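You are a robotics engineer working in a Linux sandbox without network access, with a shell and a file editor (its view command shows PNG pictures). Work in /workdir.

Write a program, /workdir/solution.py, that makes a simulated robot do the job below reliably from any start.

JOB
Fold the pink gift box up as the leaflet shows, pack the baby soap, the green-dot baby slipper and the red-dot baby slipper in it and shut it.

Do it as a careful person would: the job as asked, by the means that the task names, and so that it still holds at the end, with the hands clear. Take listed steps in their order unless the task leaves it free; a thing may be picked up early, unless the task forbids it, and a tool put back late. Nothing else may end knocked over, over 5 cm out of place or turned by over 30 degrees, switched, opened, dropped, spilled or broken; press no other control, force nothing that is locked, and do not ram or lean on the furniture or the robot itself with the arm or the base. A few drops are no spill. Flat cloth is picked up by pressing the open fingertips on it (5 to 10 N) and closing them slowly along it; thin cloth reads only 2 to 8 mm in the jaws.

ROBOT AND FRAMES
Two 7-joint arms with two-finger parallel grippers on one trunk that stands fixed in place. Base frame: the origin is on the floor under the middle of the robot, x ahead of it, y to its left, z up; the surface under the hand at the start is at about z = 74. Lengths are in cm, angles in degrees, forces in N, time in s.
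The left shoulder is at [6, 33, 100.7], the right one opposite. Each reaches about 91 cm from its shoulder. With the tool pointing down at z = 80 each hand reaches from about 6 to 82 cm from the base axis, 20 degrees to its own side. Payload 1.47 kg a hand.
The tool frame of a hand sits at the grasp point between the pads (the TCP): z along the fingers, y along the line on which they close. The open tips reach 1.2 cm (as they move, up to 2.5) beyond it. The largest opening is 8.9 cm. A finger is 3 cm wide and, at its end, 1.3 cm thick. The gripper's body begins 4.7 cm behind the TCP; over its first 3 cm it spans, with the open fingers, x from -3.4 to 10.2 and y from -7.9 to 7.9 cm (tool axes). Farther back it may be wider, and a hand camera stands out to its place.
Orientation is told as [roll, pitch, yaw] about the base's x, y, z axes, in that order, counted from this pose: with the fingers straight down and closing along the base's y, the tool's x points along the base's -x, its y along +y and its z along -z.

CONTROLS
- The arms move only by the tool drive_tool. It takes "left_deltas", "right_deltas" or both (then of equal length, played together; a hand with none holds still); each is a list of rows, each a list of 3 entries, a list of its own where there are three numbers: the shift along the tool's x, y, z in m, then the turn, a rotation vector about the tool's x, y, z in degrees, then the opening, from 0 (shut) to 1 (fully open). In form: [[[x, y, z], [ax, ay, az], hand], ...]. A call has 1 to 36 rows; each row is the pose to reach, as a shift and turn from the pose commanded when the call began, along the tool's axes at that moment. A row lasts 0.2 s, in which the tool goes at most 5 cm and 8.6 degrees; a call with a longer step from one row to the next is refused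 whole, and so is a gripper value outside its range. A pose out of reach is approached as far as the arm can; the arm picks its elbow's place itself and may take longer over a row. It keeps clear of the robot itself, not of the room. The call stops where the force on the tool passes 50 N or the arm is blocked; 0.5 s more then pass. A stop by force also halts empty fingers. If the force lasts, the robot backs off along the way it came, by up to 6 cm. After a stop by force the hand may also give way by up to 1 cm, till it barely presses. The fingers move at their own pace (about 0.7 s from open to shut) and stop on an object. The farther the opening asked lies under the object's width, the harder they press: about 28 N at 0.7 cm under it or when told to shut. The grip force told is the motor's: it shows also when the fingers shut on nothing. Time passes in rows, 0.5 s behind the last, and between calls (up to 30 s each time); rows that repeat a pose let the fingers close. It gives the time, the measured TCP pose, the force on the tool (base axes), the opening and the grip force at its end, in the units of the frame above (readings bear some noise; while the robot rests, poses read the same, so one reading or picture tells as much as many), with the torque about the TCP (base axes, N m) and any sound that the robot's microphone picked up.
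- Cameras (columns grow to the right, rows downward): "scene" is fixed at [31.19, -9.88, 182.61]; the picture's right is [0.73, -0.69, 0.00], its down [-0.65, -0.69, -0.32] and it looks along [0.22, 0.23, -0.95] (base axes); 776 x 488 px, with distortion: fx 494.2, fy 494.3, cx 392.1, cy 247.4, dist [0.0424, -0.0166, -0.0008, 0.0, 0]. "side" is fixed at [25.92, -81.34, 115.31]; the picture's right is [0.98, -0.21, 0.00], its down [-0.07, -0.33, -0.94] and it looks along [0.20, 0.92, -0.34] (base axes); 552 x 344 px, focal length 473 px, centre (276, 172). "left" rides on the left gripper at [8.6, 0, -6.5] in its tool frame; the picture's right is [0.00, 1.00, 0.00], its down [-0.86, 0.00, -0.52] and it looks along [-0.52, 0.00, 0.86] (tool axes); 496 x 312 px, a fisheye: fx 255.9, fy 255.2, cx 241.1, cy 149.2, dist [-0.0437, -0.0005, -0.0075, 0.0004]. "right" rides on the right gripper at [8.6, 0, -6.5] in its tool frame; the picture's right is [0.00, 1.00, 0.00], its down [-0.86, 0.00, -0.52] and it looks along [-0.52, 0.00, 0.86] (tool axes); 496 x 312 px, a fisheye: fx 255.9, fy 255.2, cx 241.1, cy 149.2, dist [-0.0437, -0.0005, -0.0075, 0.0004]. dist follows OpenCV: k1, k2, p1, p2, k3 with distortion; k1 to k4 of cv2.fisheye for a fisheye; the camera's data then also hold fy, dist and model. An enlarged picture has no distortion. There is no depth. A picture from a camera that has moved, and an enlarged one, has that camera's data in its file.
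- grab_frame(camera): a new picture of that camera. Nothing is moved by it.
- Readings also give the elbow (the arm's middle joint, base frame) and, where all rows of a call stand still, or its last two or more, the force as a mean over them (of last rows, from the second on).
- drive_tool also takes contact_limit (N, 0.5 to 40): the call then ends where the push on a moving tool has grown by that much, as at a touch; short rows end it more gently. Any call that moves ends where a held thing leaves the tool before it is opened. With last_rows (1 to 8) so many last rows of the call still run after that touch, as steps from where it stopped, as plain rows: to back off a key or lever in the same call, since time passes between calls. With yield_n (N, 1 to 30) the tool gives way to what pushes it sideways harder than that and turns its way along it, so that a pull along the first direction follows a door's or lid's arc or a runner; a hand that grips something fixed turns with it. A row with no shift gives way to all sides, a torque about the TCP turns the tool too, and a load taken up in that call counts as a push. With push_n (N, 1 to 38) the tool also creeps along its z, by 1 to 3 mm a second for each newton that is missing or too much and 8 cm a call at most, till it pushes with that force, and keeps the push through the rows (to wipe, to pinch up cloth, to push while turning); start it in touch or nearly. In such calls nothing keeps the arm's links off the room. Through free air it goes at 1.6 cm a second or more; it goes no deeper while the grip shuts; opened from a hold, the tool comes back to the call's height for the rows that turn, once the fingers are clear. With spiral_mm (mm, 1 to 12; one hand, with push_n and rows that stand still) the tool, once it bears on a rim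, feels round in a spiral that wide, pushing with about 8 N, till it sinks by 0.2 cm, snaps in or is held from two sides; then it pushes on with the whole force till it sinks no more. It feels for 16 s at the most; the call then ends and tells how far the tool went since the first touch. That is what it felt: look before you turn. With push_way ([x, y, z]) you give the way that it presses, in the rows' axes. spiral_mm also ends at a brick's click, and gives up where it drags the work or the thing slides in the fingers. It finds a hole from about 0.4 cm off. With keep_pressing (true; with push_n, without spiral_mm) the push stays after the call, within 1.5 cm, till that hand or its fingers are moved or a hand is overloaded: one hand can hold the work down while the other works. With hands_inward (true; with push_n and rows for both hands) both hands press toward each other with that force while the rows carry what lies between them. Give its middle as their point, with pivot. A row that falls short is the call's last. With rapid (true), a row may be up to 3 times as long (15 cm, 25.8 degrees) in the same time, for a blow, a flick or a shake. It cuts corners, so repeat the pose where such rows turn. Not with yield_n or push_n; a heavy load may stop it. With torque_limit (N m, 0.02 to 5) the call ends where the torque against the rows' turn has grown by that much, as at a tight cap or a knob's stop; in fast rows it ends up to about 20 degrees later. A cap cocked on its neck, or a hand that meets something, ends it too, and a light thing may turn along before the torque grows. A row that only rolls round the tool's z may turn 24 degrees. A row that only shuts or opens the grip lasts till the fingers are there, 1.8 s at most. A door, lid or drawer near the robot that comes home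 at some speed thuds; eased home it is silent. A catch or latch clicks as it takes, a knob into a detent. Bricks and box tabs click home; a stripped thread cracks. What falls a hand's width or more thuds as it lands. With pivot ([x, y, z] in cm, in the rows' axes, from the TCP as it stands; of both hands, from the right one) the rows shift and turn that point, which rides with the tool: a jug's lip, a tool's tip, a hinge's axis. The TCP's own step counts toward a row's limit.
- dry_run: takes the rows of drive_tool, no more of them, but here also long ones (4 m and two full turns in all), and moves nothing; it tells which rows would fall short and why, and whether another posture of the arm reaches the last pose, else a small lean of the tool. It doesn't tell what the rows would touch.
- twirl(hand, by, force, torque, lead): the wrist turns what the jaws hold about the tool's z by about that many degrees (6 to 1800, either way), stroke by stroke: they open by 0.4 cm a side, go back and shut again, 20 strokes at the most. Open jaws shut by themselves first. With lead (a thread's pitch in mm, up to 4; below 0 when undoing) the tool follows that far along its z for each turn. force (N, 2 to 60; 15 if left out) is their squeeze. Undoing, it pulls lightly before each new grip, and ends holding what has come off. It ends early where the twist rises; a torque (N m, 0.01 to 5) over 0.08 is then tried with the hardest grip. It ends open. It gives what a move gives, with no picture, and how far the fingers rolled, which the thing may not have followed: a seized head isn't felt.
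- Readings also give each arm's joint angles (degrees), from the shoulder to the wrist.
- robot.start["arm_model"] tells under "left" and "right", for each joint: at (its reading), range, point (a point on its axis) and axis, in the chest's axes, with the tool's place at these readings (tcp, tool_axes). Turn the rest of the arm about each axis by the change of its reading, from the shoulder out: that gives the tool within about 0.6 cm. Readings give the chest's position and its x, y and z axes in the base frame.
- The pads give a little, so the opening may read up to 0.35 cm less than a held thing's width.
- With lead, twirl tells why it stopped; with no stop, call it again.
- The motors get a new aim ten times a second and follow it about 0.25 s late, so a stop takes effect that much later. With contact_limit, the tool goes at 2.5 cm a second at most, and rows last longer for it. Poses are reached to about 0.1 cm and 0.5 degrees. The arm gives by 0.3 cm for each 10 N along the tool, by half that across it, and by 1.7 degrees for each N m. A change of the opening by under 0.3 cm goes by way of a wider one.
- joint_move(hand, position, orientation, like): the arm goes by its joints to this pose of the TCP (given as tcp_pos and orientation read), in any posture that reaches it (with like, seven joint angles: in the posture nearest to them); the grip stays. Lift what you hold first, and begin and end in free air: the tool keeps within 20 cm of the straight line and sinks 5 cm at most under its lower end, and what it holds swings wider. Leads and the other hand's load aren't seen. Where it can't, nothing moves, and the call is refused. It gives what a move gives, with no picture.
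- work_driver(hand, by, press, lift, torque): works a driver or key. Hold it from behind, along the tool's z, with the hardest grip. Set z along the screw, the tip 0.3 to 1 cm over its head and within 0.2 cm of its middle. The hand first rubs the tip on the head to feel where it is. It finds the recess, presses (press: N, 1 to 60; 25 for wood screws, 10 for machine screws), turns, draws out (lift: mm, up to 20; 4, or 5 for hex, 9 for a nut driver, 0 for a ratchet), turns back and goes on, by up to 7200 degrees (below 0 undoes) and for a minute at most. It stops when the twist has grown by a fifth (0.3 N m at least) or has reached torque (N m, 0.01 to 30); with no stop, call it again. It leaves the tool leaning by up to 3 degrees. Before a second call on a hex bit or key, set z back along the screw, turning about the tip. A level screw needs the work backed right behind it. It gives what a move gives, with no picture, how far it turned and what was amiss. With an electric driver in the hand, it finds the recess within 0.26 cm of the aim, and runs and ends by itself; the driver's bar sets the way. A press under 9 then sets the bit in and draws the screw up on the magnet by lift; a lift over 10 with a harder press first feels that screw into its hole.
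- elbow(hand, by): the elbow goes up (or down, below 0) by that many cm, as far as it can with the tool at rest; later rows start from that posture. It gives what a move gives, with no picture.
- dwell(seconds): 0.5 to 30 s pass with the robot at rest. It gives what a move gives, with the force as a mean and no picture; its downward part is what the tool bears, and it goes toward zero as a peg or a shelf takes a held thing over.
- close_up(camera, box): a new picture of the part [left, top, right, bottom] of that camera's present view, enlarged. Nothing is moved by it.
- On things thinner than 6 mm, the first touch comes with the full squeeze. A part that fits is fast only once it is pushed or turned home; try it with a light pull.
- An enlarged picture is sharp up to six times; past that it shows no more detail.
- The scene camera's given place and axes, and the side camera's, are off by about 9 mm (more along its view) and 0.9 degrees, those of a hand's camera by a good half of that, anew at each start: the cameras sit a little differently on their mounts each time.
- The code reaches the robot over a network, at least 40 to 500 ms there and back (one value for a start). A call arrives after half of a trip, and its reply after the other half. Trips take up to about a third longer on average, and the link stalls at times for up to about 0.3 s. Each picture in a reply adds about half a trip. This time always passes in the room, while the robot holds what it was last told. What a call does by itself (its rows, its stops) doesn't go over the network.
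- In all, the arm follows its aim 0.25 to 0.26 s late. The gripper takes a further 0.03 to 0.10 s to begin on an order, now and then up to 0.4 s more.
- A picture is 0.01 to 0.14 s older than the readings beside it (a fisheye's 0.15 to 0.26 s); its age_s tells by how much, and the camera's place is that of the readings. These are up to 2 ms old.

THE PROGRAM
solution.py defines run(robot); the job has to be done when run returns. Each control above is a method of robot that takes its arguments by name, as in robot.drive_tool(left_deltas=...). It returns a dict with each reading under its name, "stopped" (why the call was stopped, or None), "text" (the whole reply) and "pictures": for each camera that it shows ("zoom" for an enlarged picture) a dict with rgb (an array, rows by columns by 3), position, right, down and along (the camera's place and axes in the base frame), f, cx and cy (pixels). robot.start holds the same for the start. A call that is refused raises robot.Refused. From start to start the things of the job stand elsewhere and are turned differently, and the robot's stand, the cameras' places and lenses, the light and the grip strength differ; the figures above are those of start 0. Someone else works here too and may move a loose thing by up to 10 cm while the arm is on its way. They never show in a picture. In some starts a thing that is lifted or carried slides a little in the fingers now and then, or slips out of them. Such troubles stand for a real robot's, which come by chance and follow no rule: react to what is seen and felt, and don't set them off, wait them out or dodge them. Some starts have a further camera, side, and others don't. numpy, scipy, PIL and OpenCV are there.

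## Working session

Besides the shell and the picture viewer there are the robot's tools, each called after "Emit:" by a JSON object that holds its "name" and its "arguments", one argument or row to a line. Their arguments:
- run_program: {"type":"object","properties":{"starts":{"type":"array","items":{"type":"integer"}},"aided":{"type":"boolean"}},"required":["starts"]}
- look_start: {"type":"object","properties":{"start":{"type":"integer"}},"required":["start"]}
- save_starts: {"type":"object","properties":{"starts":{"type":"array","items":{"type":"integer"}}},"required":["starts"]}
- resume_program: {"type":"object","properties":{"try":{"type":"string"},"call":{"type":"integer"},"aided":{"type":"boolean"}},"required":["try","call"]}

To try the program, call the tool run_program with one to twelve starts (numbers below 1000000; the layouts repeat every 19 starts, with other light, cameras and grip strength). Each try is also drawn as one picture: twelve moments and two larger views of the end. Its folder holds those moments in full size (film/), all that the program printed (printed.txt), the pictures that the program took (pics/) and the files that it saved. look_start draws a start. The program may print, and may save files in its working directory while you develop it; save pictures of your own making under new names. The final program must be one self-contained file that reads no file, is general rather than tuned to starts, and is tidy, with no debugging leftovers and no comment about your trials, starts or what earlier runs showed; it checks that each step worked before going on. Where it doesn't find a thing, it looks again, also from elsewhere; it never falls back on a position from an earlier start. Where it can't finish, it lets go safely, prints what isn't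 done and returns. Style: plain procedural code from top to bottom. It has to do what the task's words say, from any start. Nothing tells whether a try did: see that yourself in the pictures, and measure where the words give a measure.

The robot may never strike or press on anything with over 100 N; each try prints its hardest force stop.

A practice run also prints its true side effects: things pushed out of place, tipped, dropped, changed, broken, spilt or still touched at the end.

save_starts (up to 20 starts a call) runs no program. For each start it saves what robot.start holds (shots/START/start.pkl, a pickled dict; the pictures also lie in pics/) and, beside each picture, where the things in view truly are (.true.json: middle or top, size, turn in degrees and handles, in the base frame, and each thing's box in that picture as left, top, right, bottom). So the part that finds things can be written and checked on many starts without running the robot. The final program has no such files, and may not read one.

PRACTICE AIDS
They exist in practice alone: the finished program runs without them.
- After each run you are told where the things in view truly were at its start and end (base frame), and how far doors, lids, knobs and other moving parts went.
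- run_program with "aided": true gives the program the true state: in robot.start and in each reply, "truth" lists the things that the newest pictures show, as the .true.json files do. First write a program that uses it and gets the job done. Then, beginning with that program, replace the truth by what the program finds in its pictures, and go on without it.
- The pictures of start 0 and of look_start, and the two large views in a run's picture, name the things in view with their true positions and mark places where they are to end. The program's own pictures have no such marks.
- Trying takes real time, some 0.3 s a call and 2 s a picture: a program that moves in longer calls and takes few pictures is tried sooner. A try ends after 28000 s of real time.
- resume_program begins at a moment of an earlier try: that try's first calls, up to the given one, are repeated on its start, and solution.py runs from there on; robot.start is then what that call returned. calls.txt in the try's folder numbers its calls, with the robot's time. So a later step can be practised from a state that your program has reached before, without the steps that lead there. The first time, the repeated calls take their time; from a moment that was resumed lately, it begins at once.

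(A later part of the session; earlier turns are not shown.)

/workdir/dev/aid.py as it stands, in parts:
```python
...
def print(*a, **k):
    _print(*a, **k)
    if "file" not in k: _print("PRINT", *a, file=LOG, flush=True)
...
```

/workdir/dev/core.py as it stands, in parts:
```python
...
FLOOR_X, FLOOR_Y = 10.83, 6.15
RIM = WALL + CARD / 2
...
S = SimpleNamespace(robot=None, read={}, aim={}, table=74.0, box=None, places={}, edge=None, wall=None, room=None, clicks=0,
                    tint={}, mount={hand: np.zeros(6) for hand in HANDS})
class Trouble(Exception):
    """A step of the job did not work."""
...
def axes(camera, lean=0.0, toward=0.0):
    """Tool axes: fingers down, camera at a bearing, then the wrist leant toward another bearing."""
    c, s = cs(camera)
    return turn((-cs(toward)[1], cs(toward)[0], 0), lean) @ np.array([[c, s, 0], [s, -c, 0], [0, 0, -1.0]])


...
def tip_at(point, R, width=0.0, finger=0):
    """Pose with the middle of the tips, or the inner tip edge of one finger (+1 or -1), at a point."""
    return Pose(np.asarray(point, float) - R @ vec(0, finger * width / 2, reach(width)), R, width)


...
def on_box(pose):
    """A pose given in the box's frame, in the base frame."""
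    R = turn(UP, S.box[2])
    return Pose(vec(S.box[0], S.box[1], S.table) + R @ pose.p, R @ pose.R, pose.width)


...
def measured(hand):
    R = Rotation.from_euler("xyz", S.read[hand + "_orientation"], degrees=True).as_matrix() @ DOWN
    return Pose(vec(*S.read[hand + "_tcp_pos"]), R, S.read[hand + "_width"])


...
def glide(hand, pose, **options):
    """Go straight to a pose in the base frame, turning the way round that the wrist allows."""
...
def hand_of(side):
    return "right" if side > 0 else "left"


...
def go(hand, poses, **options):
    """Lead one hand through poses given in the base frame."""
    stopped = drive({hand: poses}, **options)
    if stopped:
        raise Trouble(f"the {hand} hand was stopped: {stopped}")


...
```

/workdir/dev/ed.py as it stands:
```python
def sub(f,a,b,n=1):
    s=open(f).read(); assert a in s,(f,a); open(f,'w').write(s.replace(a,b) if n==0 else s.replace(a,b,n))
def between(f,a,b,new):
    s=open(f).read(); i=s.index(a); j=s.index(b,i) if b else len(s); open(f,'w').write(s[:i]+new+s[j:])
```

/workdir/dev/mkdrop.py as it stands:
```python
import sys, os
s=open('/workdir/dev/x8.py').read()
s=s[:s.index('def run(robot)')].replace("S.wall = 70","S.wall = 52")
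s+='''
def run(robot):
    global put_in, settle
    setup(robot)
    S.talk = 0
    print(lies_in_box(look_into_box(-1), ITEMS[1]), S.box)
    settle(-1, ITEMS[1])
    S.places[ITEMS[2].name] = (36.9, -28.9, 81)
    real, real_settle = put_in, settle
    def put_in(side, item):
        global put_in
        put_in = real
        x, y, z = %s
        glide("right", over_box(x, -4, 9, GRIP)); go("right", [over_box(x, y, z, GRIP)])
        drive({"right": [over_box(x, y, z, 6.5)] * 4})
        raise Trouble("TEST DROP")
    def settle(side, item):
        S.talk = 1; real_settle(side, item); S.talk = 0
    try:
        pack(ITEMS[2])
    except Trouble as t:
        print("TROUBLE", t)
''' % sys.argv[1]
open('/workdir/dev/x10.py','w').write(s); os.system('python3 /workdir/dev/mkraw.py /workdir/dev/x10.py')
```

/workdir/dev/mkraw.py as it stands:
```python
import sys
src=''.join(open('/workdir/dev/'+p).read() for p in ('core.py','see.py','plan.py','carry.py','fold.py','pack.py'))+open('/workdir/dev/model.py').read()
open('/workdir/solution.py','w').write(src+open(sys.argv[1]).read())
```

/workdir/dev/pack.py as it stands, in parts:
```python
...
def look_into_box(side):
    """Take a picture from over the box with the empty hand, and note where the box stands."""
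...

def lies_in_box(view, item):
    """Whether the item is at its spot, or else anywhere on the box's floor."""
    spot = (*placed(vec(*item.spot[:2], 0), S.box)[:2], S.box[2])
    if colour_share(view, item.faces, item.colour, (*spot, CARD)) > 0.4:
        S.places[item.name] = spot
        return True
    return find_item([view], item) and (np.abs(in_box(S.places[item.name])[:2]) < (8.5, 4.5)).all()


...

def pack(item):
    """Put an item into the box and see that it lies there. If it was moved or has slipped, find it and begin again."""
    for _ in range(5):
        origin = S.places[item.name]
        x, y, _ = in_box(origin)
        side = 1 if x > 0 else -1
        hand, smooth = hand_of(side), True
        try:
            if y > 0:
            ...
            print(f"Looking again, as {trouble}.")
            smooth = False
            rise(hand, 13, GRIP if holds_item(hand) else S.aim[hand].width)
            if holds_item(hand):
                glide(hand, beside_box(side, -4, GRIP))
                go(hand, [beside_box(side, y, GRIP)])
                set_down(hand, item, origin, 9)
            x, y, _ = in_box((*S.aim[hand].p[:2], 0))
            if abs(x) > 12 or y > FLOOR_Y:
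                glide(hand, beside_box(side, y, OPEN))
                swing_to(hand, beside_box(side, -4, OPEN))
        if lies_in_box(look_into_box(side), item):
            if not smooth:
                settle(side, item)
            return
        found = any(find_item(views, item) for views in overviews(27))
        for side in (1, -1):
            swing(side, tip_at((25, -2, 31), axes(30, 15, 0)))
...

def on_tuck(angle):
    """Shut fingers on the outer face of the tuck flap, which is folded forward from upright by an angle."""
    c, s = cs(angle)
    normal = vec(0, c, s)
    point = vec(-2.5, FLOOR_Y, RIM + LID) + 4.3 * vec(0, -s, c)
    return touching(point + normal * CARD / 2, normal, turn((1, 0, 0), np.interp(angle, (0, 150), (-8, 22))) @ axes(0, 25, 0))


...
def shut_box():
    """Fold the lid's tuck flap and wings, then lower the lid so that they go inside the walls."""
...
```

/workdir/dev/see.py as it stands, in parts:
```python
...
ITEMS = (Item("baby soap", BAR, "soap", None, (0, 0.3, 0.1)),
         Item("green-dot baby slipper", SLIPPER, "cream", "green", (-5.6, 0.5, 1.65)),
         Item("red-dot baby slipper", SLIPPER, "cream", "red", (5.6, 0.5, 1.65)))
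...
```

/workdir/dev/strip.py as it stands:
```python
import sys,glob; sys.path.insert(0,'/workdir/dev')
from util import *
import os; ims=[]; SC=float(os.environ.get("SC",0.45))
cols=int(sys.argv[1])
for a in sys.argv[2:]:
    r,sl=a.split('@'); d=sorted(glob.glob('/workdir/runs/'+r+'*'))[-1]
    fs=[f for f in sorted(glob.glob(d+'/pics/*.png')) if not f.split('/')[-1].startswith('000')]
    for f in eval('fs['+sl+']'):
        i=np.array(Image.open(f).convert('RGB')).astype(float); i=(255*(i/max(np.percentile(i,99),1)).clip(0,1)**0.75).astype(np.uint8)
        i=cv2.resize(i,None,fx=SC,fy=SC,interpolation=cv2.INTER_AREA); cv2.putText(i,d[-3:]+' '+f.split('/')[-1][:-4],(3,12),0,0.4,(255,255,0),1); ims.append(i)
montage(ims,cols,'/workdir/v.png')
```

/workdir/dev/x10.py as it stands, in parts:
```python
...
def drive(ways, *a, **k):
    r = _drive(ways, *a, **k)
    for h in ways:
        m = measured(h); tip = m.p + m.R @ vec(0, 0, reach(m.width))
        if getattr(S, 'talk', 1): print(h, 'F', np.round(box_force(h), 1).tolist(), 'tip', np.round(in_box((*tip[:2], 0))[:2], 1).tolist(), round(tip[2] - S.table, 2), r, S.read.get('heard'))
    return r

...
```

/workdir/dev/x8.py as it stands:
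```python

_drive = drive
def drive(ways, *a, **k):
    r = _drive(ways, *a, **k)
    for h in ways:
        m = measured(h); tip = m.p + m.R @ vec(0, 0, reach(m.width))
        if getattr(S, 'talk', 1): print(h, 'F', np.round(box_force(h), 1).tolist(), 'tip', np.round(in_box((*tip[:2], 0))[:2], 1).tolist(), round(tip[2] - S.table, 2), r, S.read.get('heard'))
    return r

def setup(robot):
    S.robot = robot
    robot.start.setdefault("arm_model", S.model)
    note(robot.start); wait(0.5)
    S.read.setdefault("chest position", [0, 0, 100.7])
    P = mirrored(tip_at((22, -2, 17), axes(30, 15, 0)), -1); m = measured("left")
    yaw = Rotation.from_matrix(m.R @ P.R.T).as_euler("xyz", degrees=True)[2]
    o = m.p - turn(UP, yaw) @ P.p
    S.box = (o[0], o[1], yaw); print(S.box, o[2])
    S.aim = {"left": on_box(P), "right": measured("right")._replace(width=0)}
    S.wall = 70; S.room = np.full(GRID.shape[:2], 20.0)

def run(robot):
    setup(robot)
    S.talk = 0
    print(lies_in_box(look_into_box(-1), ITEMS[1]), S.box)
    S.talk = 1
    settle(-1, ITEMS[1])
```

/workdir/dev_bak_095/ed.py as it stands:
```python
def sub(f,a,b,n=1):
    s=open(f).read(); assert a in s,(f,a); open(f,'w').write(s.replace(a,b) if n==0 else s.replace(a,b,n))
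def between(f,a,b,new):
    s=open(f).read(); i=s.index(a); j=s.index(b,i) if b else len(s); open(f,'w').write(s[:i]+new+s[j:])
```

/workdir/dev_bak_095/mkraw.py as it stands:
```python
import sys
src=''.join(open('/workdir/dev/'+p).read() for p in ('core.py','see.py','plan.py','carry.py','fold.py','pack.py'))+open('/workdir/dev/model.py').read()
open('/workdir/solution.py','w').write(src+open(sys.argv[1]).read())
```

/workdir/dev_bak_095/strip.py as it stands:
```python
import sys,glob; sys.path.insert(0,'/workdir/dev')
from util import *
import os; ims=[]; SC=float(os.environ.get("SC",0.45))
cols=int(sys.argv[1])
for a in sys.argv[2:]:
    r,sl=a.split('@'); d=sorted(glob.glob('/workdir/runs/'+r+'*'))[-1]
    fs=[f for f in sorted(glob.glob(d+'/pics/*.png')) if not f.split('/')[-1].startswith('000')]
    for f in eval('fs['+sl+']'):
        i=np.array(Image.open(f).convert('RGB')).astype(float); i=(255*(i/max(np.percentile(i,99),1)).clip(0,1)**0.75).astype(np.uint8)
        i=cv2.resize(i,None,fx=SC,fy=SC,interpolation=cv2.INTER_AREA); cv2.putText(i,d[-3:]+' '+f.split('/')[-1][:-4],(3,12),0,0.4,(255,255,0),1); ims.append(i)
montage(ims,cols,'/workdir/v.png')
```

Emit:
{"name": "resume_program", "arguments": {
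  "try": "101_start237",
  "call": 284
}}

```text
start 237: the program ran to its end; ended at 791 s after 94 calls; force stops 0; side effects: none; picture: runs/104_start237/film.png
truly, at the start (base frame, cm): pink gift box middle [49.2, -2.0, 74.1], turned -102.0 degrees; baby soap middle [65.6, 28.2, 75.2], turned 22.0 degrees; pink gift box inside top [49.6, -2.1, 74.3], turned -102.0 degrees; green-dot baby slipper middle [44.9, 38.7, 75.6], turned 13.0 degrees; red-dot baby slipper middle [36.9, -28.9, 75.6], turned 81.0 degrees; pink gift box right outer wall middle [46.4, -15.6, 74.1], turned to 0.0 degrees (shut 90.0, open 0.0); pink gift box right front ear middle [37.6, -13.1, 74.1], turned to -0.0 degrees (shut 90.0, open 0.0); pink gift box right wall top middle [45.7, -18.9, 74.1], turned to 0.0 degrees (shut 90.0, open 0.0); pink gift box front wall middle [40.2, -0.1, 74.1], turned to 0.0 degrees (shut 90.0, open 0.0); pink gift box left front ear middle [43.0, 12.8, 74.1], turned to -0.0 degrees (shut 90.0, open 0.0); pink gift box right inner wall middle [45.0, -22.2, 74.1], turned to 0.0 degrees (shut 90.0, open 0.0); pink gift box right back ear middle [55.4, -16.8, 74.1], turned to 0.0 degrees (shut 90.0, open 0.0); pink gift box back wall middle [58.2, -3.8, 74.1], turned to -0.0 degrees (shut 90.0, open 0.0); pink gift box left wall top middle [52.7, 14.9, 74.1], turned to 0.0 degrees (shut 90.0, open 0.0); pink gift box left inner wall middle [53.4, 18.2, 74.1], turned to 0.0 degrees (shut 90.0, open 0.0); pink gift box left outer wall middle [52.0, 11.6, 74.1], turned to 0.0 degrees (shut 90.0, open 0.0)
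truly, at the end (base frame, cm): pink gift box middle [48.0, 3.4, 74.1], turned -93.0 degrees; baby soap middle [47.9, 3.5, 75.5], turned 177.0 degrees; pink gift box inside top [48.4, 3.3, 74.3], turned -93.0 degrees; green-dot baby slipper middle [47.9, 8.8, 75.9], turned -90.0 degrees; red-dot baby slipper middle [43.7, -5.1, 82.0], turned -93.0 degrees; pink gift box right lid wing middle [54.0, -9.0, 86.4], turned to 0.0 degrees (shut 90.0, open 0.0); pink gift box left lid wing middle [55.3, 14.9, 86.3], turned to -0.1 degrees (shut 90.0, open 0.0); pink gift box right wall top middle [47.4, -7.2, 80.3], turned to 87.0 degrees (shut 90.0, open 0.0); pink gift box left wall top middle [48.5, 13.9, 80.3], turned to 89.4 degrees (shut 90.0, open 0.0); pink gift box right outer wall middle [47.4, -7.5, 77.2], turned to 89.5 degrees (shut 90.0, open 0.0); pink gift box right front ear middle [43.8, -6.9, 77.3], turned to 89.5 degrees (shut 90.0, open 0.0); pink gift box left outer wall middle [48.6, 14.2, 77.2], turned to 89.5 degrees (shut 90.0, open 0.0); pink gift box right inner wall middle [47.4, -6.8, 77.3], turned to 92.4 degrees (shut 90.0, open 0.0); pink gift box left front ear middle [44.9, 14.0, 77.3], turned to 89.5 degrees (shut 90.0, open 0.0); pink gift box left inner wall middle [48.5, 13.5, 77.3], turned to 89.9 degrees (shut 90.0, open 0.0); pink gift box right back ear middle [51.0, -7.3, 77.2], turned to 89.5 degrees (shut 90.0, open 0.0)
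truly, parts that move: pink gift box right outer wall turns from 90 (shut) to 0 (open) degrees: 0 at the start, 0 to 90.5 on the way, 89.5 at the end; pink gift box right front ear turns from 90 (shut) to 0 (open) degrees: -0 at the start, -14 to 141.2 on the way, 89.5 at the end; pink gift box right wall top turns from 90 (shut) to 0 (open) degrees: 0 at the start, -0.2 to 93.2 on the way, 87 at the end; pink gift box front wall turns from 90 (shut) to 0 (open) degrees: 0 at the start, -1.1 to 142.9 on the way, 85.8 at the end; pink gift box left front ear turns from 90 (shut) to 0 (open) degrees: -0 at the start, -14 to 144.3 on the way, 89.5 at the end; pink gift box right inner wall turns from 90 (shut) to 0 (open) degrees: 0 at the start, 0 to 109.5 on the way, 92.4 at the end; pink gift box right back ear turns from 90 (shut) to 0 (open) degrees: 0 at the start, -26.6 to 140.1 on the way, 89.5 at the end; pink gift box back wall turns from 90 (shut) to 0 (open) degrees: -0 at the start, -0 to 147.3 on the way, 86.8 at the end
(np.float64(47.42617654133248), np.float64(3.2574709026395894), np.float64(-89.98437076191135)) 74.0300095492687
True (np.float64(47.40250963084331), np.float64(2.9785468508041193), np.float64(-90.34917423205752))
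Looking again, as TEST DROP.
TROUBLE the red-dot baby slipper could not be put into the box
```

```bash
cd /workdir/dev; cp ../dev_bak_095/pack.py /tmp/pack095.py; python3 - <<'EOF'
from ed import *
old=open('/tmp/pack095.py').read(); cur=open('pack.py').read()
i=old.index('def lies_in_box'); j=old.index('def on_tuck')
part=old[i:j]
part=part.replace('''def pack(item):''','''def settle(side, item, x):
    """Push an item that fell over the box off the side wall and the front wall, press both its ends down and feel that it is low."""
    hand, x, skim = hand_of(side), np.clip(x, -6, 6), RIM + 0.8

    def tips(*point):
        return on_box(tip_at(point, axes(-90)))

    glide(hand, tips(18 * side, -4, 15))
    go(hand, [tips(18 * side, -4, skim)])
    go(hand, [tips(9.5 * side, -4, skim)], step=0.8)
    go(hand, [tips(11 * side, -4, skim), tips(11 * side, -12, 12), tips(x, -12, 12), tips(x, -12, skim)], step=2)
    heights = []
    for y in (-4, 2):
        go(hand, [tips(x, y, skim)], step=0.8)
        drive({hand: [tips(x, y, 2.8)]}, step=0.5, contact_limit=10)
        heights.append(measured(hand).p[2] - tips(x, y, 0).p[2])
        go(hand, [tips(x, y, skim)])
    go(hand, [tips(x, 0, 15)])
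    if max(heights) > RIM - 0.7:
        raise Trouble(f"the {item.name} does not lie flat in the box")


def pack(item):''')
part=part.replace('''            if abs(x) > 12 or y > FLOOR_Y:
                glide''','''            if abs(x) < 12 and abs(y) < FLOOR_Y:
                settle(side, item, x)
            else:
                glide''')
a=cur.index('def lies_in_box'); b=cur.index('def on_tuck')
open('pack.py','w').write(cur[:a]+part+cur[b:])
s=open('mkdrop.py').read()
s=s.replace('''    print(lies_in_box(look_into_box(-1), ITEMS[1]), S.box)
    settle(-1, ITEMS[1])
''','''    S.aim["left"] = S.aim["left"]; settle(-1, ITEMS[1], -5.6)
    print(lies_in_box(look_into_box(-1), ITEMS[1]), S.box)
''').replace('''    def settle(side, item):
        S.talk = 1; real_settle(side, item); S.talk = 0''','''    def settle(side, item, x):
        S.talk = 0; real_settle(side, item, x); print("settled", x)''')
open('mkdrop.py','w').write(s)
EOF
sed -n '/^def lies_in_box/,/^def on_tuck/p' pack.py | tail -36; python3 mkdrop.py "(8.5, -4, 9)"
```

```text
        origin = S.places[item.name]
        x, y, _ = in_box(origin)
        side = 1 if x > 0 else -1
        hand = hand_of(side)
        try:
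            if y > 0:
                swing_to(hand, beside_box(side, y, OPEN))
            pick(hand, item, 9)
            glide(hand, beside_box(side, y, GRIP))
            go(hand, [beside_box(side, -4, GRIP)])
            put_in(side, item)
        except Trouble as trouble:
            print(f"Trying again, as {trouble}.")
            rise(hand, 13, GRIP if holds_item(hand) else S.aim[hand].width)
            if holds_item(hand):
                glide(hand, beside_box(side, -4, GRIP))
                go(hand, [beside_box(side, y, GRIP)])
                set_down(hand, item, origin, 9)
            x, y, _ = in_box((*S.aim[hand].p[:2], 0))
            if abs(x) < 12 and abs(y) < FLOOR_Y:
                settle(side, item, x)
            else:
                glide(hand, beside_box(side, y, OPEN))
                swing_to(hand, beside_box(side, -4, OPEN))
        if lies_in_box(look_into_box(side), item):
            return
        found = any(find_item(views, item) for views in overviews(27))
        for side in (1, -1):
            swing(side, tip_at((25, -2, 31), axes(30, 15, 0)))
            step_aside(side)
        if not found:
            break
    raise Trouble(f"the {item.name} could not be put into the box")


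def on_tuck(angle):
```

Emit:
{"name": "resume_program", "arguments": {
  "try": "101_start237",
  "call": 284
}}

```text
start 237: the program ran to its end; ended at 719 s after 54 calls; force stops 0; side effects: none; picture: runs/105_start237/film.png
truly, at the start (base frame, cm): pink gift box middle [49.2, -2.0, 74.1], turned -102.0 degrees; baby soap middle [65.6, 28.2, 75.2], turned 22.0 degrees; pink gift box inside top [49.6, -2.1, 74.3], turned -102.0 degrees; green-dot baby slipper middle [44.9, 38.7, 75.6], turned 13.0 degrees; red-dot baby slipper middle [36.9, -28.9, 75.6], turned 81.0 degrees; pink gift box right outer wall middle [46.4, -15.6, 74.1], turned to 0.0 degrees (shut 90.0, open 0.0); pink gift box right front ear middle [37.6, -13.1, 74.1], turned to -0.0 degrees (shut 90.0, open 0.0); pink gift box right wall top middle [45.7, -18.9, 74.1], turned to 0.0 degrees (shut 90.0, open 0.0); pink gift box front wall middle [40.2, -0.1, 74.1], turned to 0.0 degrees (shut 90.0, open 0.0); pink gift box left front ear middle [43.0, 12.8, 74.1], turned to -0.0 degrees (shut 90.0, open 0.0); pink gift box right inner wall middle [45.0, -22.2, 74.1], turned to 0.0 degrees (shut 90.0, open 0.0); pink gift box right back ear middle [55.4, -16.8, 74.1], turned to 0.0 degrees (shut 90.0, open 0.0); pink gift box back wall middle [58.2, -3.8, 74.1], turned to -0.0 degrees (shut 90.0, open 0.0); pink gift box left wall top middle [52.7, 14.9, 74.1], turned to 0.0 degrees (shut 90.0, open 0.0); pink gift box left inner wall middle [53.4, 18.2, 74.1], turned to 0.0 degrees (shut 90.0, open 0.0); pink gift box left outer wall middle [52.0, 11.6, 74.1], turned to 0.0 degrees (shut 90.0, open 0.0)
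truly, at the end (base frame, cm): pink gift box middle [48.9, 3.0, 74.1], turned -88.0 degrees; baby soap middle [48.7, 3.1, 75.5], turned -179.0 degrees; pink gift box inside top [49.3, 3.0, 74.3], turned -88.0 degrees; green-dot baby slipper middle [48.4, 8.4, 75.9], turned -86.0 degrees; red-dot baby slipper middle [48.6, -3.6, 75.9], turned -89.0 degrees; pink gift box left lid wing middle [55.3, 15.1, 86.3], turned to -0.1 degrees (shut 90.0, open 0.0); pink gift box right lid wing middle [55.9, -8.8, 86.3], turned to 0.0 degrees (shut 90.0, open 0.0); pink gift box right wall top middle [49.2, -7.6, 80.3], turned to 87.0 degrees (shut 90.0, open 0.0); pink gift box left wall top middle [48.6, 13.5, 80.3], turned to 89.4 degrees (shut 90.0, open 0.0); pink gift box right outer wall middle [49.2, -7.9, 77.2], turned to 89.5 degrees (shut 90.0, open 0.0); pink gift box left front ear middle [45.0, 13.4, 77.3], turned to 89.5 degrees (shut 90.0, open 0.0); pink gift box left outer wall middle [48.6, 13.8, 77.2], turned to 89.5 degrees (shut 90.0, open 0.0); pink gift box right inner wall middle [49.2, -7.2, 77.3], turned to 92.4 degrees (shut 90.0, open 0.0); pink gift box left inner wall middle [48.6, 13.1, 77.3], turned to 89.9 degrees (shut 90.0, open 0.0); pink gift box left back ear middle [52.2, 13.6, 77.2], turned to 89.5 degrees (shut 90.0, open 0.0); pink gift box tuck flap middle [55.9, 3.2, 94.9], turned to -0.0 degrees (shut 90.0, open 0.0)
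truly, parts that move: pink gift box right outer wall turns from 90 (shut) to 0 (open) degrees: 0 at the start, 0 to 89.5 on the way, 89.5 at the end; pink gift box right front ear turns from 90 (shut) to 0 (open) degrees: -0 at the start, -0 to 89.5 on the way, 89.5 at the end; pink gift box right wall top turns from 90 (shut) to 0 (open) degrees: 0 at the start, 0 to 87 on the way, 87 at the end; pink gift box front wall turns from 90 (shut) to 0 (open) degrees: 0 at the start, 0 to 85.8 on the way, 85.8 at the end; pink gift box left front ear turns from 90 (shut) to 0 (open) degrees: -0 at the start, -0 to 89.5 on the way, 89.5 at the end; pink gift box right inner wall turns from 90 (shut) to 0 (open) degrees: 0 at the start, 0 to 92.4 on the way, 92.4 at the end; pink gift box right back ear turns from 90 (shut) to 0 (open) degrees: 0 at the start, 0 to 89.5 on the way, 89.5 at the end; pink gift box back wall turns from 90 (shut) to 0 (open) degrees: -0 at the start, -0 to 86.8 on the way, 86.7 at the end
(np.float64(47.42617654133248), np.float64(3.2574709026395894), np.float64(-89.98437076191135)) 74.0300095492687
True (np.float64(48.30874020817735), np.float64(2.9860369661592685), np.float64(-92.40877611756805))
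Trying again, as TEST DROP.
settled 8.500000000000002
```

```bash
cd /workdir/dev; python3 - <<'EOF'
s=open('mkdrop.py').read()
s=s.replace('''        pack(ITEMS[2])
''','''        pack(ITEMS[2])
        shut_box(); print("SHUT")
''')
open('mkdrop.py','w').write(s)
EOF
python3 mkdrop.py "(10.5, -4, 9)"
```

```text
(no output)
```

Emit:
{"name": "resume_program", "arguments": {
  "try": "101_start237",
  "call": 284
}}

```text
start 237: the program ran to its end; ended at 800 s after 100 calls; force stops 0; side effects: none; picture: runs/106_start237/film.png
truly, at the start (base frame, cm): pink gift box middle [49.2, -2.0, 74.1], turned -102.0 degrees; baby soap middle [65.6, 28.2, 75.2], turned 22.0 degrees; pink gift box inside top [49.6, -2.1, 74.3], turned -102.0 degrees; green-dot baby slipper middle [44.9, 38.7, 75.6], turned 13.0 degrees; red-dot baby slipper middle [36.9, -28.9, 75.6], turned 81.0 degrees; pink gift box right outer wall middle [46.4, -15.6, 74.1], turned to 0.0 degrees (shut 90.0, open 0.0); pink gift box right front ear middle [37.6, -13.1, 74.1], turned to -0.0 degrees (shut 90.0, open 0.0); pink gift box right wall top middle [45.7, -18.9, 74.1], turned to 0.0 degrees (shut 90.0, open 0.0); pink gift box front wall middle [40.2, -0.1, 74.1], turned to 0.0 degrees (shut 90.0, open 0.0); pink gift box left front ear middle [43.0, 12.8, 74.1], turned to -0.0 degrees (shut 90.0, open 0.0); pink gift box right inner wall middle [45.0, -22.2, 74.1], turned to 0.0 degrees (shut 90.0, open 0.0); pink gift box right back ear middle [55.4, -16.8, 74.1], turned to 0.0 degrees (shut 90.0, open 0.0); pink gift box back wall middle [58.2, -3.8, 74.1], turned to -0.0 degrees (shut 90.0, open 0.0); pink gift box left wall top middle [52.7, 14.9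, 74.1], turned to 0.0 degrees (shut 90.0, open 0.0); pink gift box left inner wall middle [53.4, 18.2, 74.1], turned to 0.0 degrees (shut 90.0, open 0.0); pink gift box left outer wall middle [52.0, 11.6, 74.1], turned to 0.0 degrees (shut 90.0, open 0.0)
truly, at the end (base frame, cm): pink gift box middle [49.1, 2.9, 74.1], turned -88.0 degrees; baby soap middle [49.0, 3.1, 75.5], turned -179.0 degrees; pink gift box inside top [49.5, 2.9, 74.3], turned -88.0 degrees; green-dot baby slipper middle [48.6, 8.4, 75.9], turned -86.0 degrees; red-dot baby slipper middle [42.8, -12.3, 75.5], turned 78.0 degrees; pink gift box left lid wing middle [55.5, 15.1, 86.3], turned to -0.1 degrees (shut 90.0, open 0.0); pink gift box right lid wing middle [56.1, -8.8, 86.4], turned to 0.0 degrees (shut 90.0, open 0.0); pink gift box right wall top middle [49.4, -7.6, 80.3], turned to 87.0 degrees (shut 90.0, open 0.0); pink gift box left wall top middle [48.8, 13.5, 80.3], turned to 89.4 degrees (shut 90.0, open 0.0); pink gift box right outer wall middle [49.4, -7.9, 77.2], turned to 89.5 degrees (shut 90.0, open 0.0); pink gift box left outer wall middle [48.8, 13.8, 77.2], turned to 89.5 degrees (shut 90.0, open 0.0); pink gift box right front ear middle [45.8, -7.7, 77.3], turned to 89.5 degrees (shut 90.0, open 0.0); pink gift box right inner wall middle [49.4, -7.2, 77.3], turned to 92.4 degrees (shut 90.0, open 0.0); pink gift box left front ear middle [45.2, 13.3, 77.3], turned to 89.5 degrees (shut 90.0, open 0.0); pink gift box left inner wall middle [48.8, 13.1, 77.3], turned to 89.9 degrees (shut 90.0, open 0.0); pink gift box left back ear middle [52.4, 13.5, 77.2], turned to 89.5 degrees (shut 90.0, open 0.0)
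truly, parts that move: pink gift box right outer wall turns from 90 (shut) to 0 (open) degrees: 0 at the start, 0 to 89.5 on the way, 89.5 at the end; pink gift box right front ear turns from 90 (shut) to 0 (open) degrees: -0 at the start, -0 to 89.5 on the way, 89.5 at the end; pink gift box right wall top turns from 90 (shut) to 0 (open) degrees: 0 at the start, 0 to 87 on the way, 87 at the end; pink gift box front wall turns from 90 (shut) to 0 (open) degrees: 0 at the start, 0 to 85.8 on the way, 85.8 at the end; pink gift box left front ear turns from 90 (shut) to 0 (open) degrees: -0 at the start, -0 to 89.5 on the way, 89.5 at the end; pink gift box right inner wall turns from 90 (shut) to 0 (open) degrees: 0 at the start, 0 to 92.4 on the way, 92.4 at the end; pink gift box right back ear turns from 90 (shut) to 0 (open) degrees: 0 at the start, 0 to 89.5 on the way, 89.5 at the end; pink gift box back wall turns from 90 (shut) to 0 (open) degrees: -0 at the start, -0 to 86.8 on the way, 86.8 at the end
(np.float64(47.42617654133248), np.float64(3.2574709026395894), np.float64(-89.98437076191135)) 74.0300095492687
True (np.float64(48.45003849516792), np.float64(3.120236926412527), np.float64(-93.63591939792846))
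Trying again, as TEST DROP.
settled 10.500000000000002
TROUBLE the red-dot baby slipper could not be put into the box
```

```bash
cd /workdir; SC=0.8 python3 dev/strip.py 3 106@-13:-10; cd dev; python3 mkdrop.py "(6.5, -4, 9)"
```

```text
(no output)
```

View /workdir/v.png

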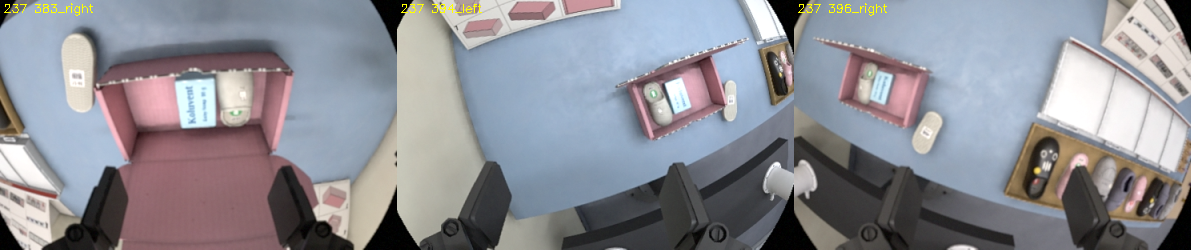

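Emit:
{"name": "resume_program", "arguments": {
  "try": "101_start237",
  "call": 284
}}

```text
start 237: the program ran to its end; ended at 862 s after 112 calls; force stops 0; side effects: none; picture: runs/107_start237/film.png
truly, at the start (base frame, cm): pink gift box middle [49.2, -2.0, 74.1], turned -102.0 degrees; baby soap middle [65.6, 28.2, 75.2], turned 22.0 degrees; pink gift box inside top [49.6, -2.1, 74.3], turned -102.0 degrees; green-dot baby slipper middle [44.9, 38.7, 75.6], turned 13.0 degrees; red-dot baby slipper middle [36.9, -28.9, 75.6], turned 81.0 degrees; pink gift box right outer wall middle [46.4, -15.6, 74.1], turned to 0.0 degrees (shut 90.0, open 0.0); pink gift box right front ear middle [37.6, -13.1, 74.1], turned to -0.0 degrees (shut 90.0, open 0.0); pink gift box right wall top middle [45.7, -18.9, 74.1], turned to 0.0 degrees (shut 90.0, open 0.0); pink gift box front wall middle [40.2, -0.1, 74.1], turned to 0.0 degrees (shut 90.0, open 0.0); pink gift box left front ear middle [43.0, 12.8, 74.1], turned to -0.0 degrees (shut 90.0, open 0.0); pink gift box right inner wall middle [45.0, -22.2, 74.1], turned to 0.0 degrees (shut 90.0, open 0.0); pink gift box right back ear middle [55.4, -16.8, 74.1], turned to 0.0 degrees (shut 90.0, open 0.0); pink gift box back wall middle [58.2, -3.8, 74.1], turned to -0.0 degrees (shut 90.0, open 0.0); pink gift box left wall top middle [52.7, 14.9, 74.1], turned to 0.0 degrees (shut 90.0, open 0.0); pink gift box left inner wall middle [53.4, 18.2, 74.1], turned to 0.0 degrees (shut 90.0, open 0.0); pink gift box left outer wall middle [52.0, 11.6, 74.1], turned to 0.0 degrees (shut 90.0, open 0.0)
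truly, at the end (base frame, cm): pink gift box middle [50.0, 5.0, 74.1], turned -89.0 degrees; baby soap middle [50.0, 5.1, 75.5], turned -180.0 degrees; pink gift box inside top [50.4, 5.0, 74.3], turned -89.0 degrees; green-dot baby slipper middle [49.9, 10.6, 75.9], turned -86.0 degrees; red-dot baby slipper middle [50.1, -1.5, 75.9], turned -95.0 degrees; pink gift box left wall top middle [49.8, 15.5, 80.3], turned to 89.2 degrees (shut 90.0, open 0.0); pink gift box right wall top middle [50.2, -5.5, 80.3], turned to 86.6 degrees (shut 90.0, open 0.0); pink gift box left lid wing middle [49.7, 14.7, 78.1], turned to 88.9 degrees (shut 90.0, open 0.0); pink gift box left outer wall middle [49.8, 15.8, 77.2], turned to 89.5 degrees (shut 90.0, open 0.0); pink gift box left inner wall middle [49.8, 15.1, 77.3], turned to 90.1 degrees (shut 90.0, open 0.0); pink gift box right outer wall middle [50.2, -5.9, 77.2], turned to 89.5 degrees (shut 90.0, open 0.0); pink gift box right lid wing middle [50.0, -4.8, 78.1], turned to 88.9 degrees (shut 90.0, open 0.0); pink gift box right inner wall middle [50.2, -5.2, 77.3], turned to 92.7 degrees (shut 90.0, open 0.0); pink gift box lid middle [50.0, 5.0, 80.4], turned to 87.3 degrees (shut 90.0, open 0.0); pink gift box tuck flap middle [44.1, 4.9, 77.8], turned to 92.2 degrees (shut 90.0, open 0.0); small left-foot black cat slipper middle [43.8, -41.1, 77.0], turned 94.0 degrees
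truly, parts that move: pink gift box right outer wall turns from 90 (shut) to 0 (open) degrees: 0 at the start, 0 to 89.6 on the way, 89.5 at the end; pink gift box right front ear turns from 90 (shut) to 0 (open) degrees: -0 at the start, -0 to 89.5 on the way, 89.5 at the end; pink gift box right wall top turns from 90 (shut) to 0 (open) degrees: 0 at the start, 0 to 87 on the way, 86.6 at the end; pink gift box front wall turns from 90 (shut) to 0 (open) degrees: 0 at the start, 0 to 89.9 on the way, 89.1 at the end; pink gift box left front ear turns from 90 (shut) to 0 (open) degrees: -0 at the start, -0 to 89.5 on the way, 89.5 at the end; pink gift box right inner wall turns from 90 (shut) to 0 (open) degrees: 0 at the start, 0 to 92.7 on the way, 92.7 at the end; pink gift box right back ear turns from 90 (shut) to 0 (open) degrees: 0 at the start, 0 to 89.5 on the way, 89.5 at the end; pink gift box back wall turns from 90 (shut) to 0 (open) degrees: -0 at the start, -0 to 91.3 on the way, 91.3 at the end
(np.float64(47.42617654133248), np.float64(3.2574709026395894), np.float64(-89.98437076191135)) 74.0300095492687
True (np.float64(48.334138913755936), np.float64(3.1310509490254455), np.float64(-93.27538501012367))
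Trying again, as TEST DROP.
settled 6.500000000000002
TROUBLE the lid did not go all the way down
```

```bash
cd /workdir/dev; python3 - <<'EOF'
from ed import *
a=open('pack.py').read(); i=a.index('def settle'); j=a.index('def pack(item)')
new='''def settle(side, item, x):
    """Push an item that fell over the box off the walls, press both its ends down, and draw it back out of the tuck flap's way."""
    hand, x, skim = hand_of(side), np.clip(x, -6, 6), RIM + 0.8

    def tips(*point):
        return on_box(tip_at(point, axes(-90)))

    glide(hand, tips(18 * side, -4, 15))
    go(hand, [tips(18 * side, -4, skim)])
    go(hand, [tips(9.5 * side, -4, skim)], step=0.8)
    go(hand, [tips(11 * side, -4, skim), tips(11 * side, -12, 12), tips(x, -12, 12), tips(x, -12, skim)], step=2)
    heights = []
    for y, onward in ((-4, 2), (2, 0)):
        go(hand, [tips(x, y, skim)], step=0.8)
        drive({hand: [tips(x, y, 2.5)]}, step=0.4, contact_limit=6)
        heights.append(measured(hand).p[2] - tips(x, y, 0).p[2])
        go(hand, [tips(x, y + onward, height) for height in (heights[-1], skim)], step=0.5)
    go(hand, [tips(x, 0, 15)])
    if max(heights) > RIM - 0.7:
        raise Trouble(f"the {item.name} does not lie flat in the box")


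'''
open('pack.py','w').write(a[:i]+new+a[j:])
s=open('mkdrop.py').read()
s=s.replace('S.talk = 0; real_settle(side, item, x); print("settled", x)','S.talk = 1; real_settle(side, item, x); S.talk = 0')
open('mkdrop.py','w').write(s)
EOF
python3 mkdrop.py "(6.5, -4, 9)"
```

```text
(no output)
```

Emit:
{"name": "resume_program", "arguments": {
  "try": "101_start237",
  "call": 284
}}

```text
start 237: the program ran to its end; ended at 938 s after 154 calls; force stops 0; side effects: none; picture: runs/108_start237/film.png
truly, at the start (base frame, cm): pink gift box middle [49.2, -2.0, 74.1], turned -102.0 degrees; baby soap middle [65.6, 28.2, 75.2], turned 22.0 degrees; pink gift box inside top [49.6, -2.1, 74.3], turned -102.0 degrees; green-dot baby slipper middle [44.9, 38.7, 75.6], turned 13.0 degrees; red-dot baby slipper middle [36.9, -28.9, 75.6], turned 81.0 degrees; pink gift box right outer wall middle [46.4, -15.6, 74.1], turned to 0.0 degrees (shut 90.0, open 0.0); pink gift box right front ear middle [37.6, -13.1, 74.1], turned to -0.0 degrees (shut 90.0, open 0.0); pink gift box right wall top middle [45.7, -18.9, 74.1], turned to 0.0 degrees (shut 90.0, open 0.0); pink gift box front wall middle [40.2, -0.1, 74.1], turned to 0.0 degrees (shut 90.0, open 0.0); pink gift box left front ear middle [43.0, 12.8, 74.1], turned to -0.0 degrees (shut 90.0, open 0.0); pink gift box right inner wall middle [45.0, -22.2, 74.1], turned to 0.0 degrees (shut 90.0, open 0.0); pink gift box right back ear middle [55.4, -16.8, 74.1], turned to 0.0 degrees (shut 90.0, open 0.0); pink gift box back wall middle [58.2, -3.8, 74.1], turned to -0.0 degrees (shut 90.0, open 0.0); pink gift box left wall top middle [52.7, 14.9, 74.1], turned to 0.0 degrees (shut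 90.0, open 0.0); pink gift box left inner wall middle [53.4, 18.2, 74.1], turned to 0.0 degrees (shut 90.0, open 0.0); pink gift box left outer wall middle [52.0, 11.6, 74.1], turned to 0.0 degrees (shut 90.0, open 0.0)
truly, at the end (base frame, cm): pink gift box middle [50.5, 3.6, 74.1], turned -88.0 degrees; baby soap middle [50.5, 3.6, 75.5], turned -178.0 degrees; pink gift box inside top [50.9, 3.6, 74.3], turned -88.0 degrees; green-dot baby slipper middle [50.4, 9.4, 75.9], turned -87.0 degrees; red-dot baby slipper middle [51.1, -2.0, 75.9], turned 92.0 degrees; pink gift box left wall top middle [50.1, 14.1, 80.3], turned to 89.4 degrees (shut 90.0, open 0.0); pink gift box right wall top middle [51.0, -7.0, 80.3], turned to 87.3 degrees (shut 90.0, open 0.0); pink gift box left outer wall middle [50.1, 14.4, 77.2], turned to 89.5 degrees (shut 90.0, open 0.0); pink gift box left lid wing middle [50.2, 13.3, 77.8], turned to 89.0 degrees (shut 90.0, open 0.0); pink gift box left inner wall middle [50.1, 13.7, 77.3], turned to 89.9 degrees (shut 90.0, open 0.0); pink gift box right outer wall middle [51.0, -7.3, 77.2], turned to 89.6 degrees (shut 90.0, open 0.0); pink gift box right lid wing middle [51.0, -6.2, 77.8], turned to 89.0 degrees (shut 90.0, open 0.0); pink gift box right inner wall middle [51.0, -6.6, 77.3], turned to 92.0 degrees (shut 90.0, open 0.0); pink gift box right back ear middle [54.3, -6.8, 77.0], turned to 89.6 degrees (shut 90.0, open 0.0); pink gift box lid middle [50.6, 3.6, 80.0], turned to 91.1 degrees (shut 90.0, open 0.0); small left-foot black cat slipper middle [43.8, -41.1, 77.0], turned 94.0 degrees
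truly, parts that move: pink gift box right outer wall turns from 90 (shut) to 0 (open) degrees: 0 at the start, 0 to 89.6 on the way, 89.6 at the end; pink gift box right front ear turns from 90 (shut) to 0 (open) degrees: -0 at the start, -0 to 89.5 on the way, 89.5 at the end; pink gift box right wall top turns from 90 (shut) to 0 (open) degrees: 0 at the start, 0 to 87.4 on the way, 87.3 at the end; pink gift box front wall turns from 90 (shut) to 0 (open) degrees: 0 at the start, 0 to 89.9 on the way, 89.2 at the end; pink gift box left front ear turns from 90 (shut) to 0 (open) degrees: -0 at the start, -0 to 89.5 on the way, 89.5 at the end; pink gift box right inner wall turns from 90 (shut) to 0 (open) degrees: 0 at the start, 0 to 92.6 on the way, 92 at the end; pink gift box right back ear turns from 90 (shut) to 0 (open) degrees: 0 at the start, 0 to 89.6 on the way, 89.6 at the end; pink gift box back wall turns from 90 (shut) to 0 (open) degrees: -0 at the start, -0 to 91.3 on the way, 91.1 at the end
(np.float64(47.42617654133248), np.float64(3.2574709026395894), np.float64(-89.98437076191135)) 74.0300095492687
True (np.float64(48.54115705824939), np.float64(2.9364943666378256), np.float64(-92.09255867195512))
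Trying again, as the right hand was stopped: stopped in row 7 (right hand): the held thing left the tool; the commanded pose is now the measured one.
right F [0.4, 0.3, 0.0] tip [18.0, -4.1] 14.99 None thud
right F [-0.4, 0.2, 0.3] tip [17.9, -3.6] 7.06 None thud
right F [-0.5, -0.6, 0.0] tip [9.5, -4.1] 7.08 None thud
right F [0.2, -0.5, 0.6] tip [5.9, -11.9] 6.86 None thud
right F [-0.6, -0.2, -0.2] tip [6.1, -4.0] 7.01 None thud
right F [0.0, 0.0, -0.7] tip [5.9, -3.9] 2.56 None thud
right F [0.0, -0.1, -0.2] tip [5.9, -1.9] 7.01 None thud
right F [-0.3, -0.1, 1.0] tip [6.0, 2.0] 7.05 None thud
right F [-0.2, 0.1, 0.5] tip [6.1, 2.0] 2.53 None thud
right F [0.6, 0.8, 0.1] tip [6.0, 2.0] 7.17 None thud
right F [0.2, 0.1, 0.0] tip [6.1, 0.1] 15.08 None thud
SHUT
```

```bash
cd /workdir/dev; sed -i 's/        shut_box(); print("SHUT")/        if %s: shut_box(); print("SHUT")/; s/^'"'''"' % sys.argv\[1\]/'"'''"' % (sys.argv[1], len(sys.argv) > 2)/' mkdrop.py; tail -5 mkdrop.py; python3 mkdrop.py "(6.6, -4, 9)"; tail -4 ../solution.py
```

```text
        if %s: shut_box(); print("SHUT")
    except Trouble as t:
        print("TROUBLE", t)
''' % (sys.argv[1], len(sys.argv) > 2)
open('/workdir/dev/x10.py','w').write(s); os.system('python3 /workdir/dev/mkraw.py /workdir/dev/x10.py')
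        pack(ITEMS[2])
        if False: shut_box(); print("SHUT")
    except Trouble as t:
        print("TROUBLE", t)
```

Emit:
{"name": "resume_program", "arguments": {
  "try": "101_start237",
  "call": 284
}}

```text
start 237: the program ran to its end; ended at 726 s after 54 calls; force stops 0; side effects: none; picture: runs/109_start237/film.png
truly, at the start (base frame, cm): pink gift box middle [49.2, -2.0, 74.1], turned -102.0 degrees; baby soap middle [65.6, 28.2, 75.2], turned 22.0 degrees; pink gift box inside top [49.6, -2.1, 74.3], turned -102.0 degrees; green-dot baby slipper middle [44.9, 38.7, 75.6], turned 13.0 degrees; red-dot baby slipper middle [36.9, -28.9, 75.6], turned 81.0 degrees; pink gift box right outer wall middle [46.4, -15.6, 74.1], turned to 0.0 degrees (shut 90.0, open 0.0); pink gift box right front ear middle [37.6, -13.1, 74.1], turned to -0.0 degrees (shut 90.0, open 0.0); pink gift box right wall top middle [45.7, -18.9, 74.1], turned to 0.0 degrees (shut 90.0, open 0.0); pink gift box front wall middle [40.2, -0.1, 74.1], turned to 0.0 degrees (shut 90.0, open 0.0); pink gift box left front ear middle [43.0, 12.8, 74.1], turned to -0.0 degrees (shut 90.0, open 0.0); pink gift box right inner wall middle [45.0, -22.2, 74.1], turned to 0.0 degrees (shut 90.0, open 0.0); pink gift box right back ear middle [55.4, -16.8, 74.1], turned to 0.0 degrees (shut 90.0, open 0.0); pink gift box back wall middle [58.2, -3.8, 74.1], turned to -0.0 degrees (shut 90.0, open 0.0); pink gift box left wall top middle [52.7, 14.9, 74.1], turned to 0.0 degrees (shut 90.0, open 0.0); pink gift box left inner wall middle [53.4, 18.2, 74.1], turned to 0.0 degrees (shut 90.0, open 0.0); pink gift box left outer wall middle [52.0, 11.6, 74.1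], turned to 0.0 degrees (shut 90.0, open 0.0)
truly, at the end (base frame, cm): pink gift box middle [49.2, 3.0, 74.1], turned -89.0 degrees; baby soap middle [49.0, 3.2, 75.5], turned -179.0 degrees; pink gift box inside top [49.6, 3.1, 74.3], turned -89.0 degrees; green-dot baby slipper middle [48.7, 8.5, 75.9], turned -86.0 degrees; red-dot baby slipper middle [49.2, -3.5, 75.9], turned -97.0 degrees; pink gift box left lid wing middle [55.6, 15.2, 86.3], turned to -0.1 degrees (shut 90.0, open 0.0); pink gift box right lid wing middle [56.2, -8.7, 86.3], turned to 0.0 degrees (shut 90.0, open 0.0); pink gift box right wall top middle [49.4, -7.5, 80.3], turned to 87.0 degrees (shut 90.0, open 0.0); pink gift box left wall top middle [48.9, 13.6, 80.3], turned to 89.4 degrees (shut 90.0, open 0.0); pink gift box right outer wall middle [49.5, -7.8, 77.2], turned to 89.5 degrees (shut 90.0, open 0.0); pink gift box left front ear middle [45.3, 13.5, 77.3], turned to 89.5 degrees (shut 90.0, open 0.0); pink gift box left outer wall middle [48.9, 13.9, 77.2], turned to 89.5 degrees (shut 90.0, open 0.0); pink gift box right inner wall middle [49.4, -7.1, 77.3], turned to 92.4 degrees (shut 90.0, open 0.0); pink gift box left inner wall middle [48.9, 13.2, 77.3], turned to 89.9 degrees (shut 90.0, open 0.0); pink gift box left back ear middle [52.5, 13.7, 77.2], turned to 89.5 degrees (shut 90.0, open 0.0); pink gift box tuck flap middle [56.1, 3.2, 94.9], turned to -0.0 degrees (shut 90.0, open 0.0)
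truly, parts that move: pink gift box right outer wall turns from 90 (shut) to 0 (open) degrees: 0 at the start, 0 to 89.5 on the way, 89.5 at the end; pink gift box right front ear turns from 90 (shut) to 0 (open) degrees: -0 at the start, -0 to 89.5 on the way, 89.5 at the end; pink gift box right wall top turns from 90 (shut) to 0 (open) degrees: 0 at the start, 0 to 87 on the way, 87 at the end; pink gift box front wall turns from 90 (shut) to 0 (open) degrees: 0 at the start, 0 to 85.8 on the way, 85.8 at the end; pink gift box left front ear turns from 90 (shut) to 0 (open) degrees: -0 at the start, -0 to 89.5 on the way, 89.5 at the end; pink gift box right inner wall turns from 90 (shut) to 0 (open) degrees: 0 at the start, 0 to 92.4 on the way, 92.4 at the end; pink gift box right back ear turns from 90 (shut) to 0 (open) degrees: 0 at the start, 0 to 89.5 on the way, 89.5 at the end; pink gift box back wall turns from 90 (shut) to 0 (open) degrees: -0 at the start, -0 to 86.8 on the way, 86.8 at the end
(np.float64(47.42617654133248), np.float64(3.2574709026395894), np.float64(-89.98437076191135)) 74.0300095492687
True (np.float64(48.51754208112449), np.float64(2.974287431909932), np.float64(-91.89735049123465))
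Trying again, as TEST DROP.
right F [0.6, 0.4, 0.3] tip [18.1, -3.8] 14.94 None None
right F [-0.2, 0.5, 1.0] tip [17.9, -4.1] 6.82 None None
right F [0.5, 1.1, -0.5] tip [9.5, -4.0] 6.9 None None
right F [0.1, -0.4, 0.0] tip [5.8, -12.0] 7.18 None None
right F [0.4, -0.4, 0.0] tip [5.9, -3.9] 6.94 None None
right F [-1.0, -0.5, -0.3] tip [6.0, -4.0] 3.04 stopped in row 12 (right hand): the force on the tool changed by as much as was asked; the commanded pose now lies on the row's line, as far along as the tool got None
right F [0.1, 0.6, -0.5] tip [6.0, -2.0] 7.22 None None
right F [-0.8, -0.8, 0.6] tip [6.1, 2.1] 7.01 None None
right F [0.0, -0.8, 1.3] tip [5.9, 2.1] 3.43 stopped in row 12 (right hand): the force on the tool changed by as much as was asked; the commanded pose now lies on the row's line, as far along as the tool got None
right F [0.1, 0.2, -0.5] tip [5.9, 1.8] 7.04 None None
right F [0.3, 0.2, -0.1] tip [6.3, 0.0] 14.95 None None
```

```bash
cd /workdir/dev; cat > mkdrag.py <<'EOF'
import sys, os
s=open('/workdir/dev/x8.py').read()
s=s[:s.index('def run(robot)')].replace("S.wall = 70","S.wall = 52")
s+='''
def run(robot):
    setup(robot)
    S.talk = 0
    settle(-1, ITEMS[1], -5.6); look_into_box(-1); print(S.box)
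    hand, x = "left", -5.6
    def tips(*point):
        return on_box(tip_at(point, axes(-90)))
    glide(hand, tips(x, -4, 15)); go(hand, [tips(x, -4, 7)])
    S.talk = 1
    drive({hand: [tips(x, -4, 2.5)]}, step=0.4, contact_limit=6)
    h = measured(hand).p[2] - tips(x, -4, 0).p[2]
    for y in (-3.5, -3, -2.5, -2, -1.5):
        go(hand, [tips(x, y, h - %s)], step=0.3, rest=2)
    S.talk = 0
    go(hand, [tips(x, y, 7), tips(x, 0, 15)]); look_into_box(-1); print(S.box)
''' % sys.argv[1]
open('/workdir/dev/x11.py','w').write(s); os.system('python3 /workdir/dev/mkraw.py /workdir/dev/x11.py')
EOF
python3 mkdrag.py 0.15
```

```text
(no output)
```

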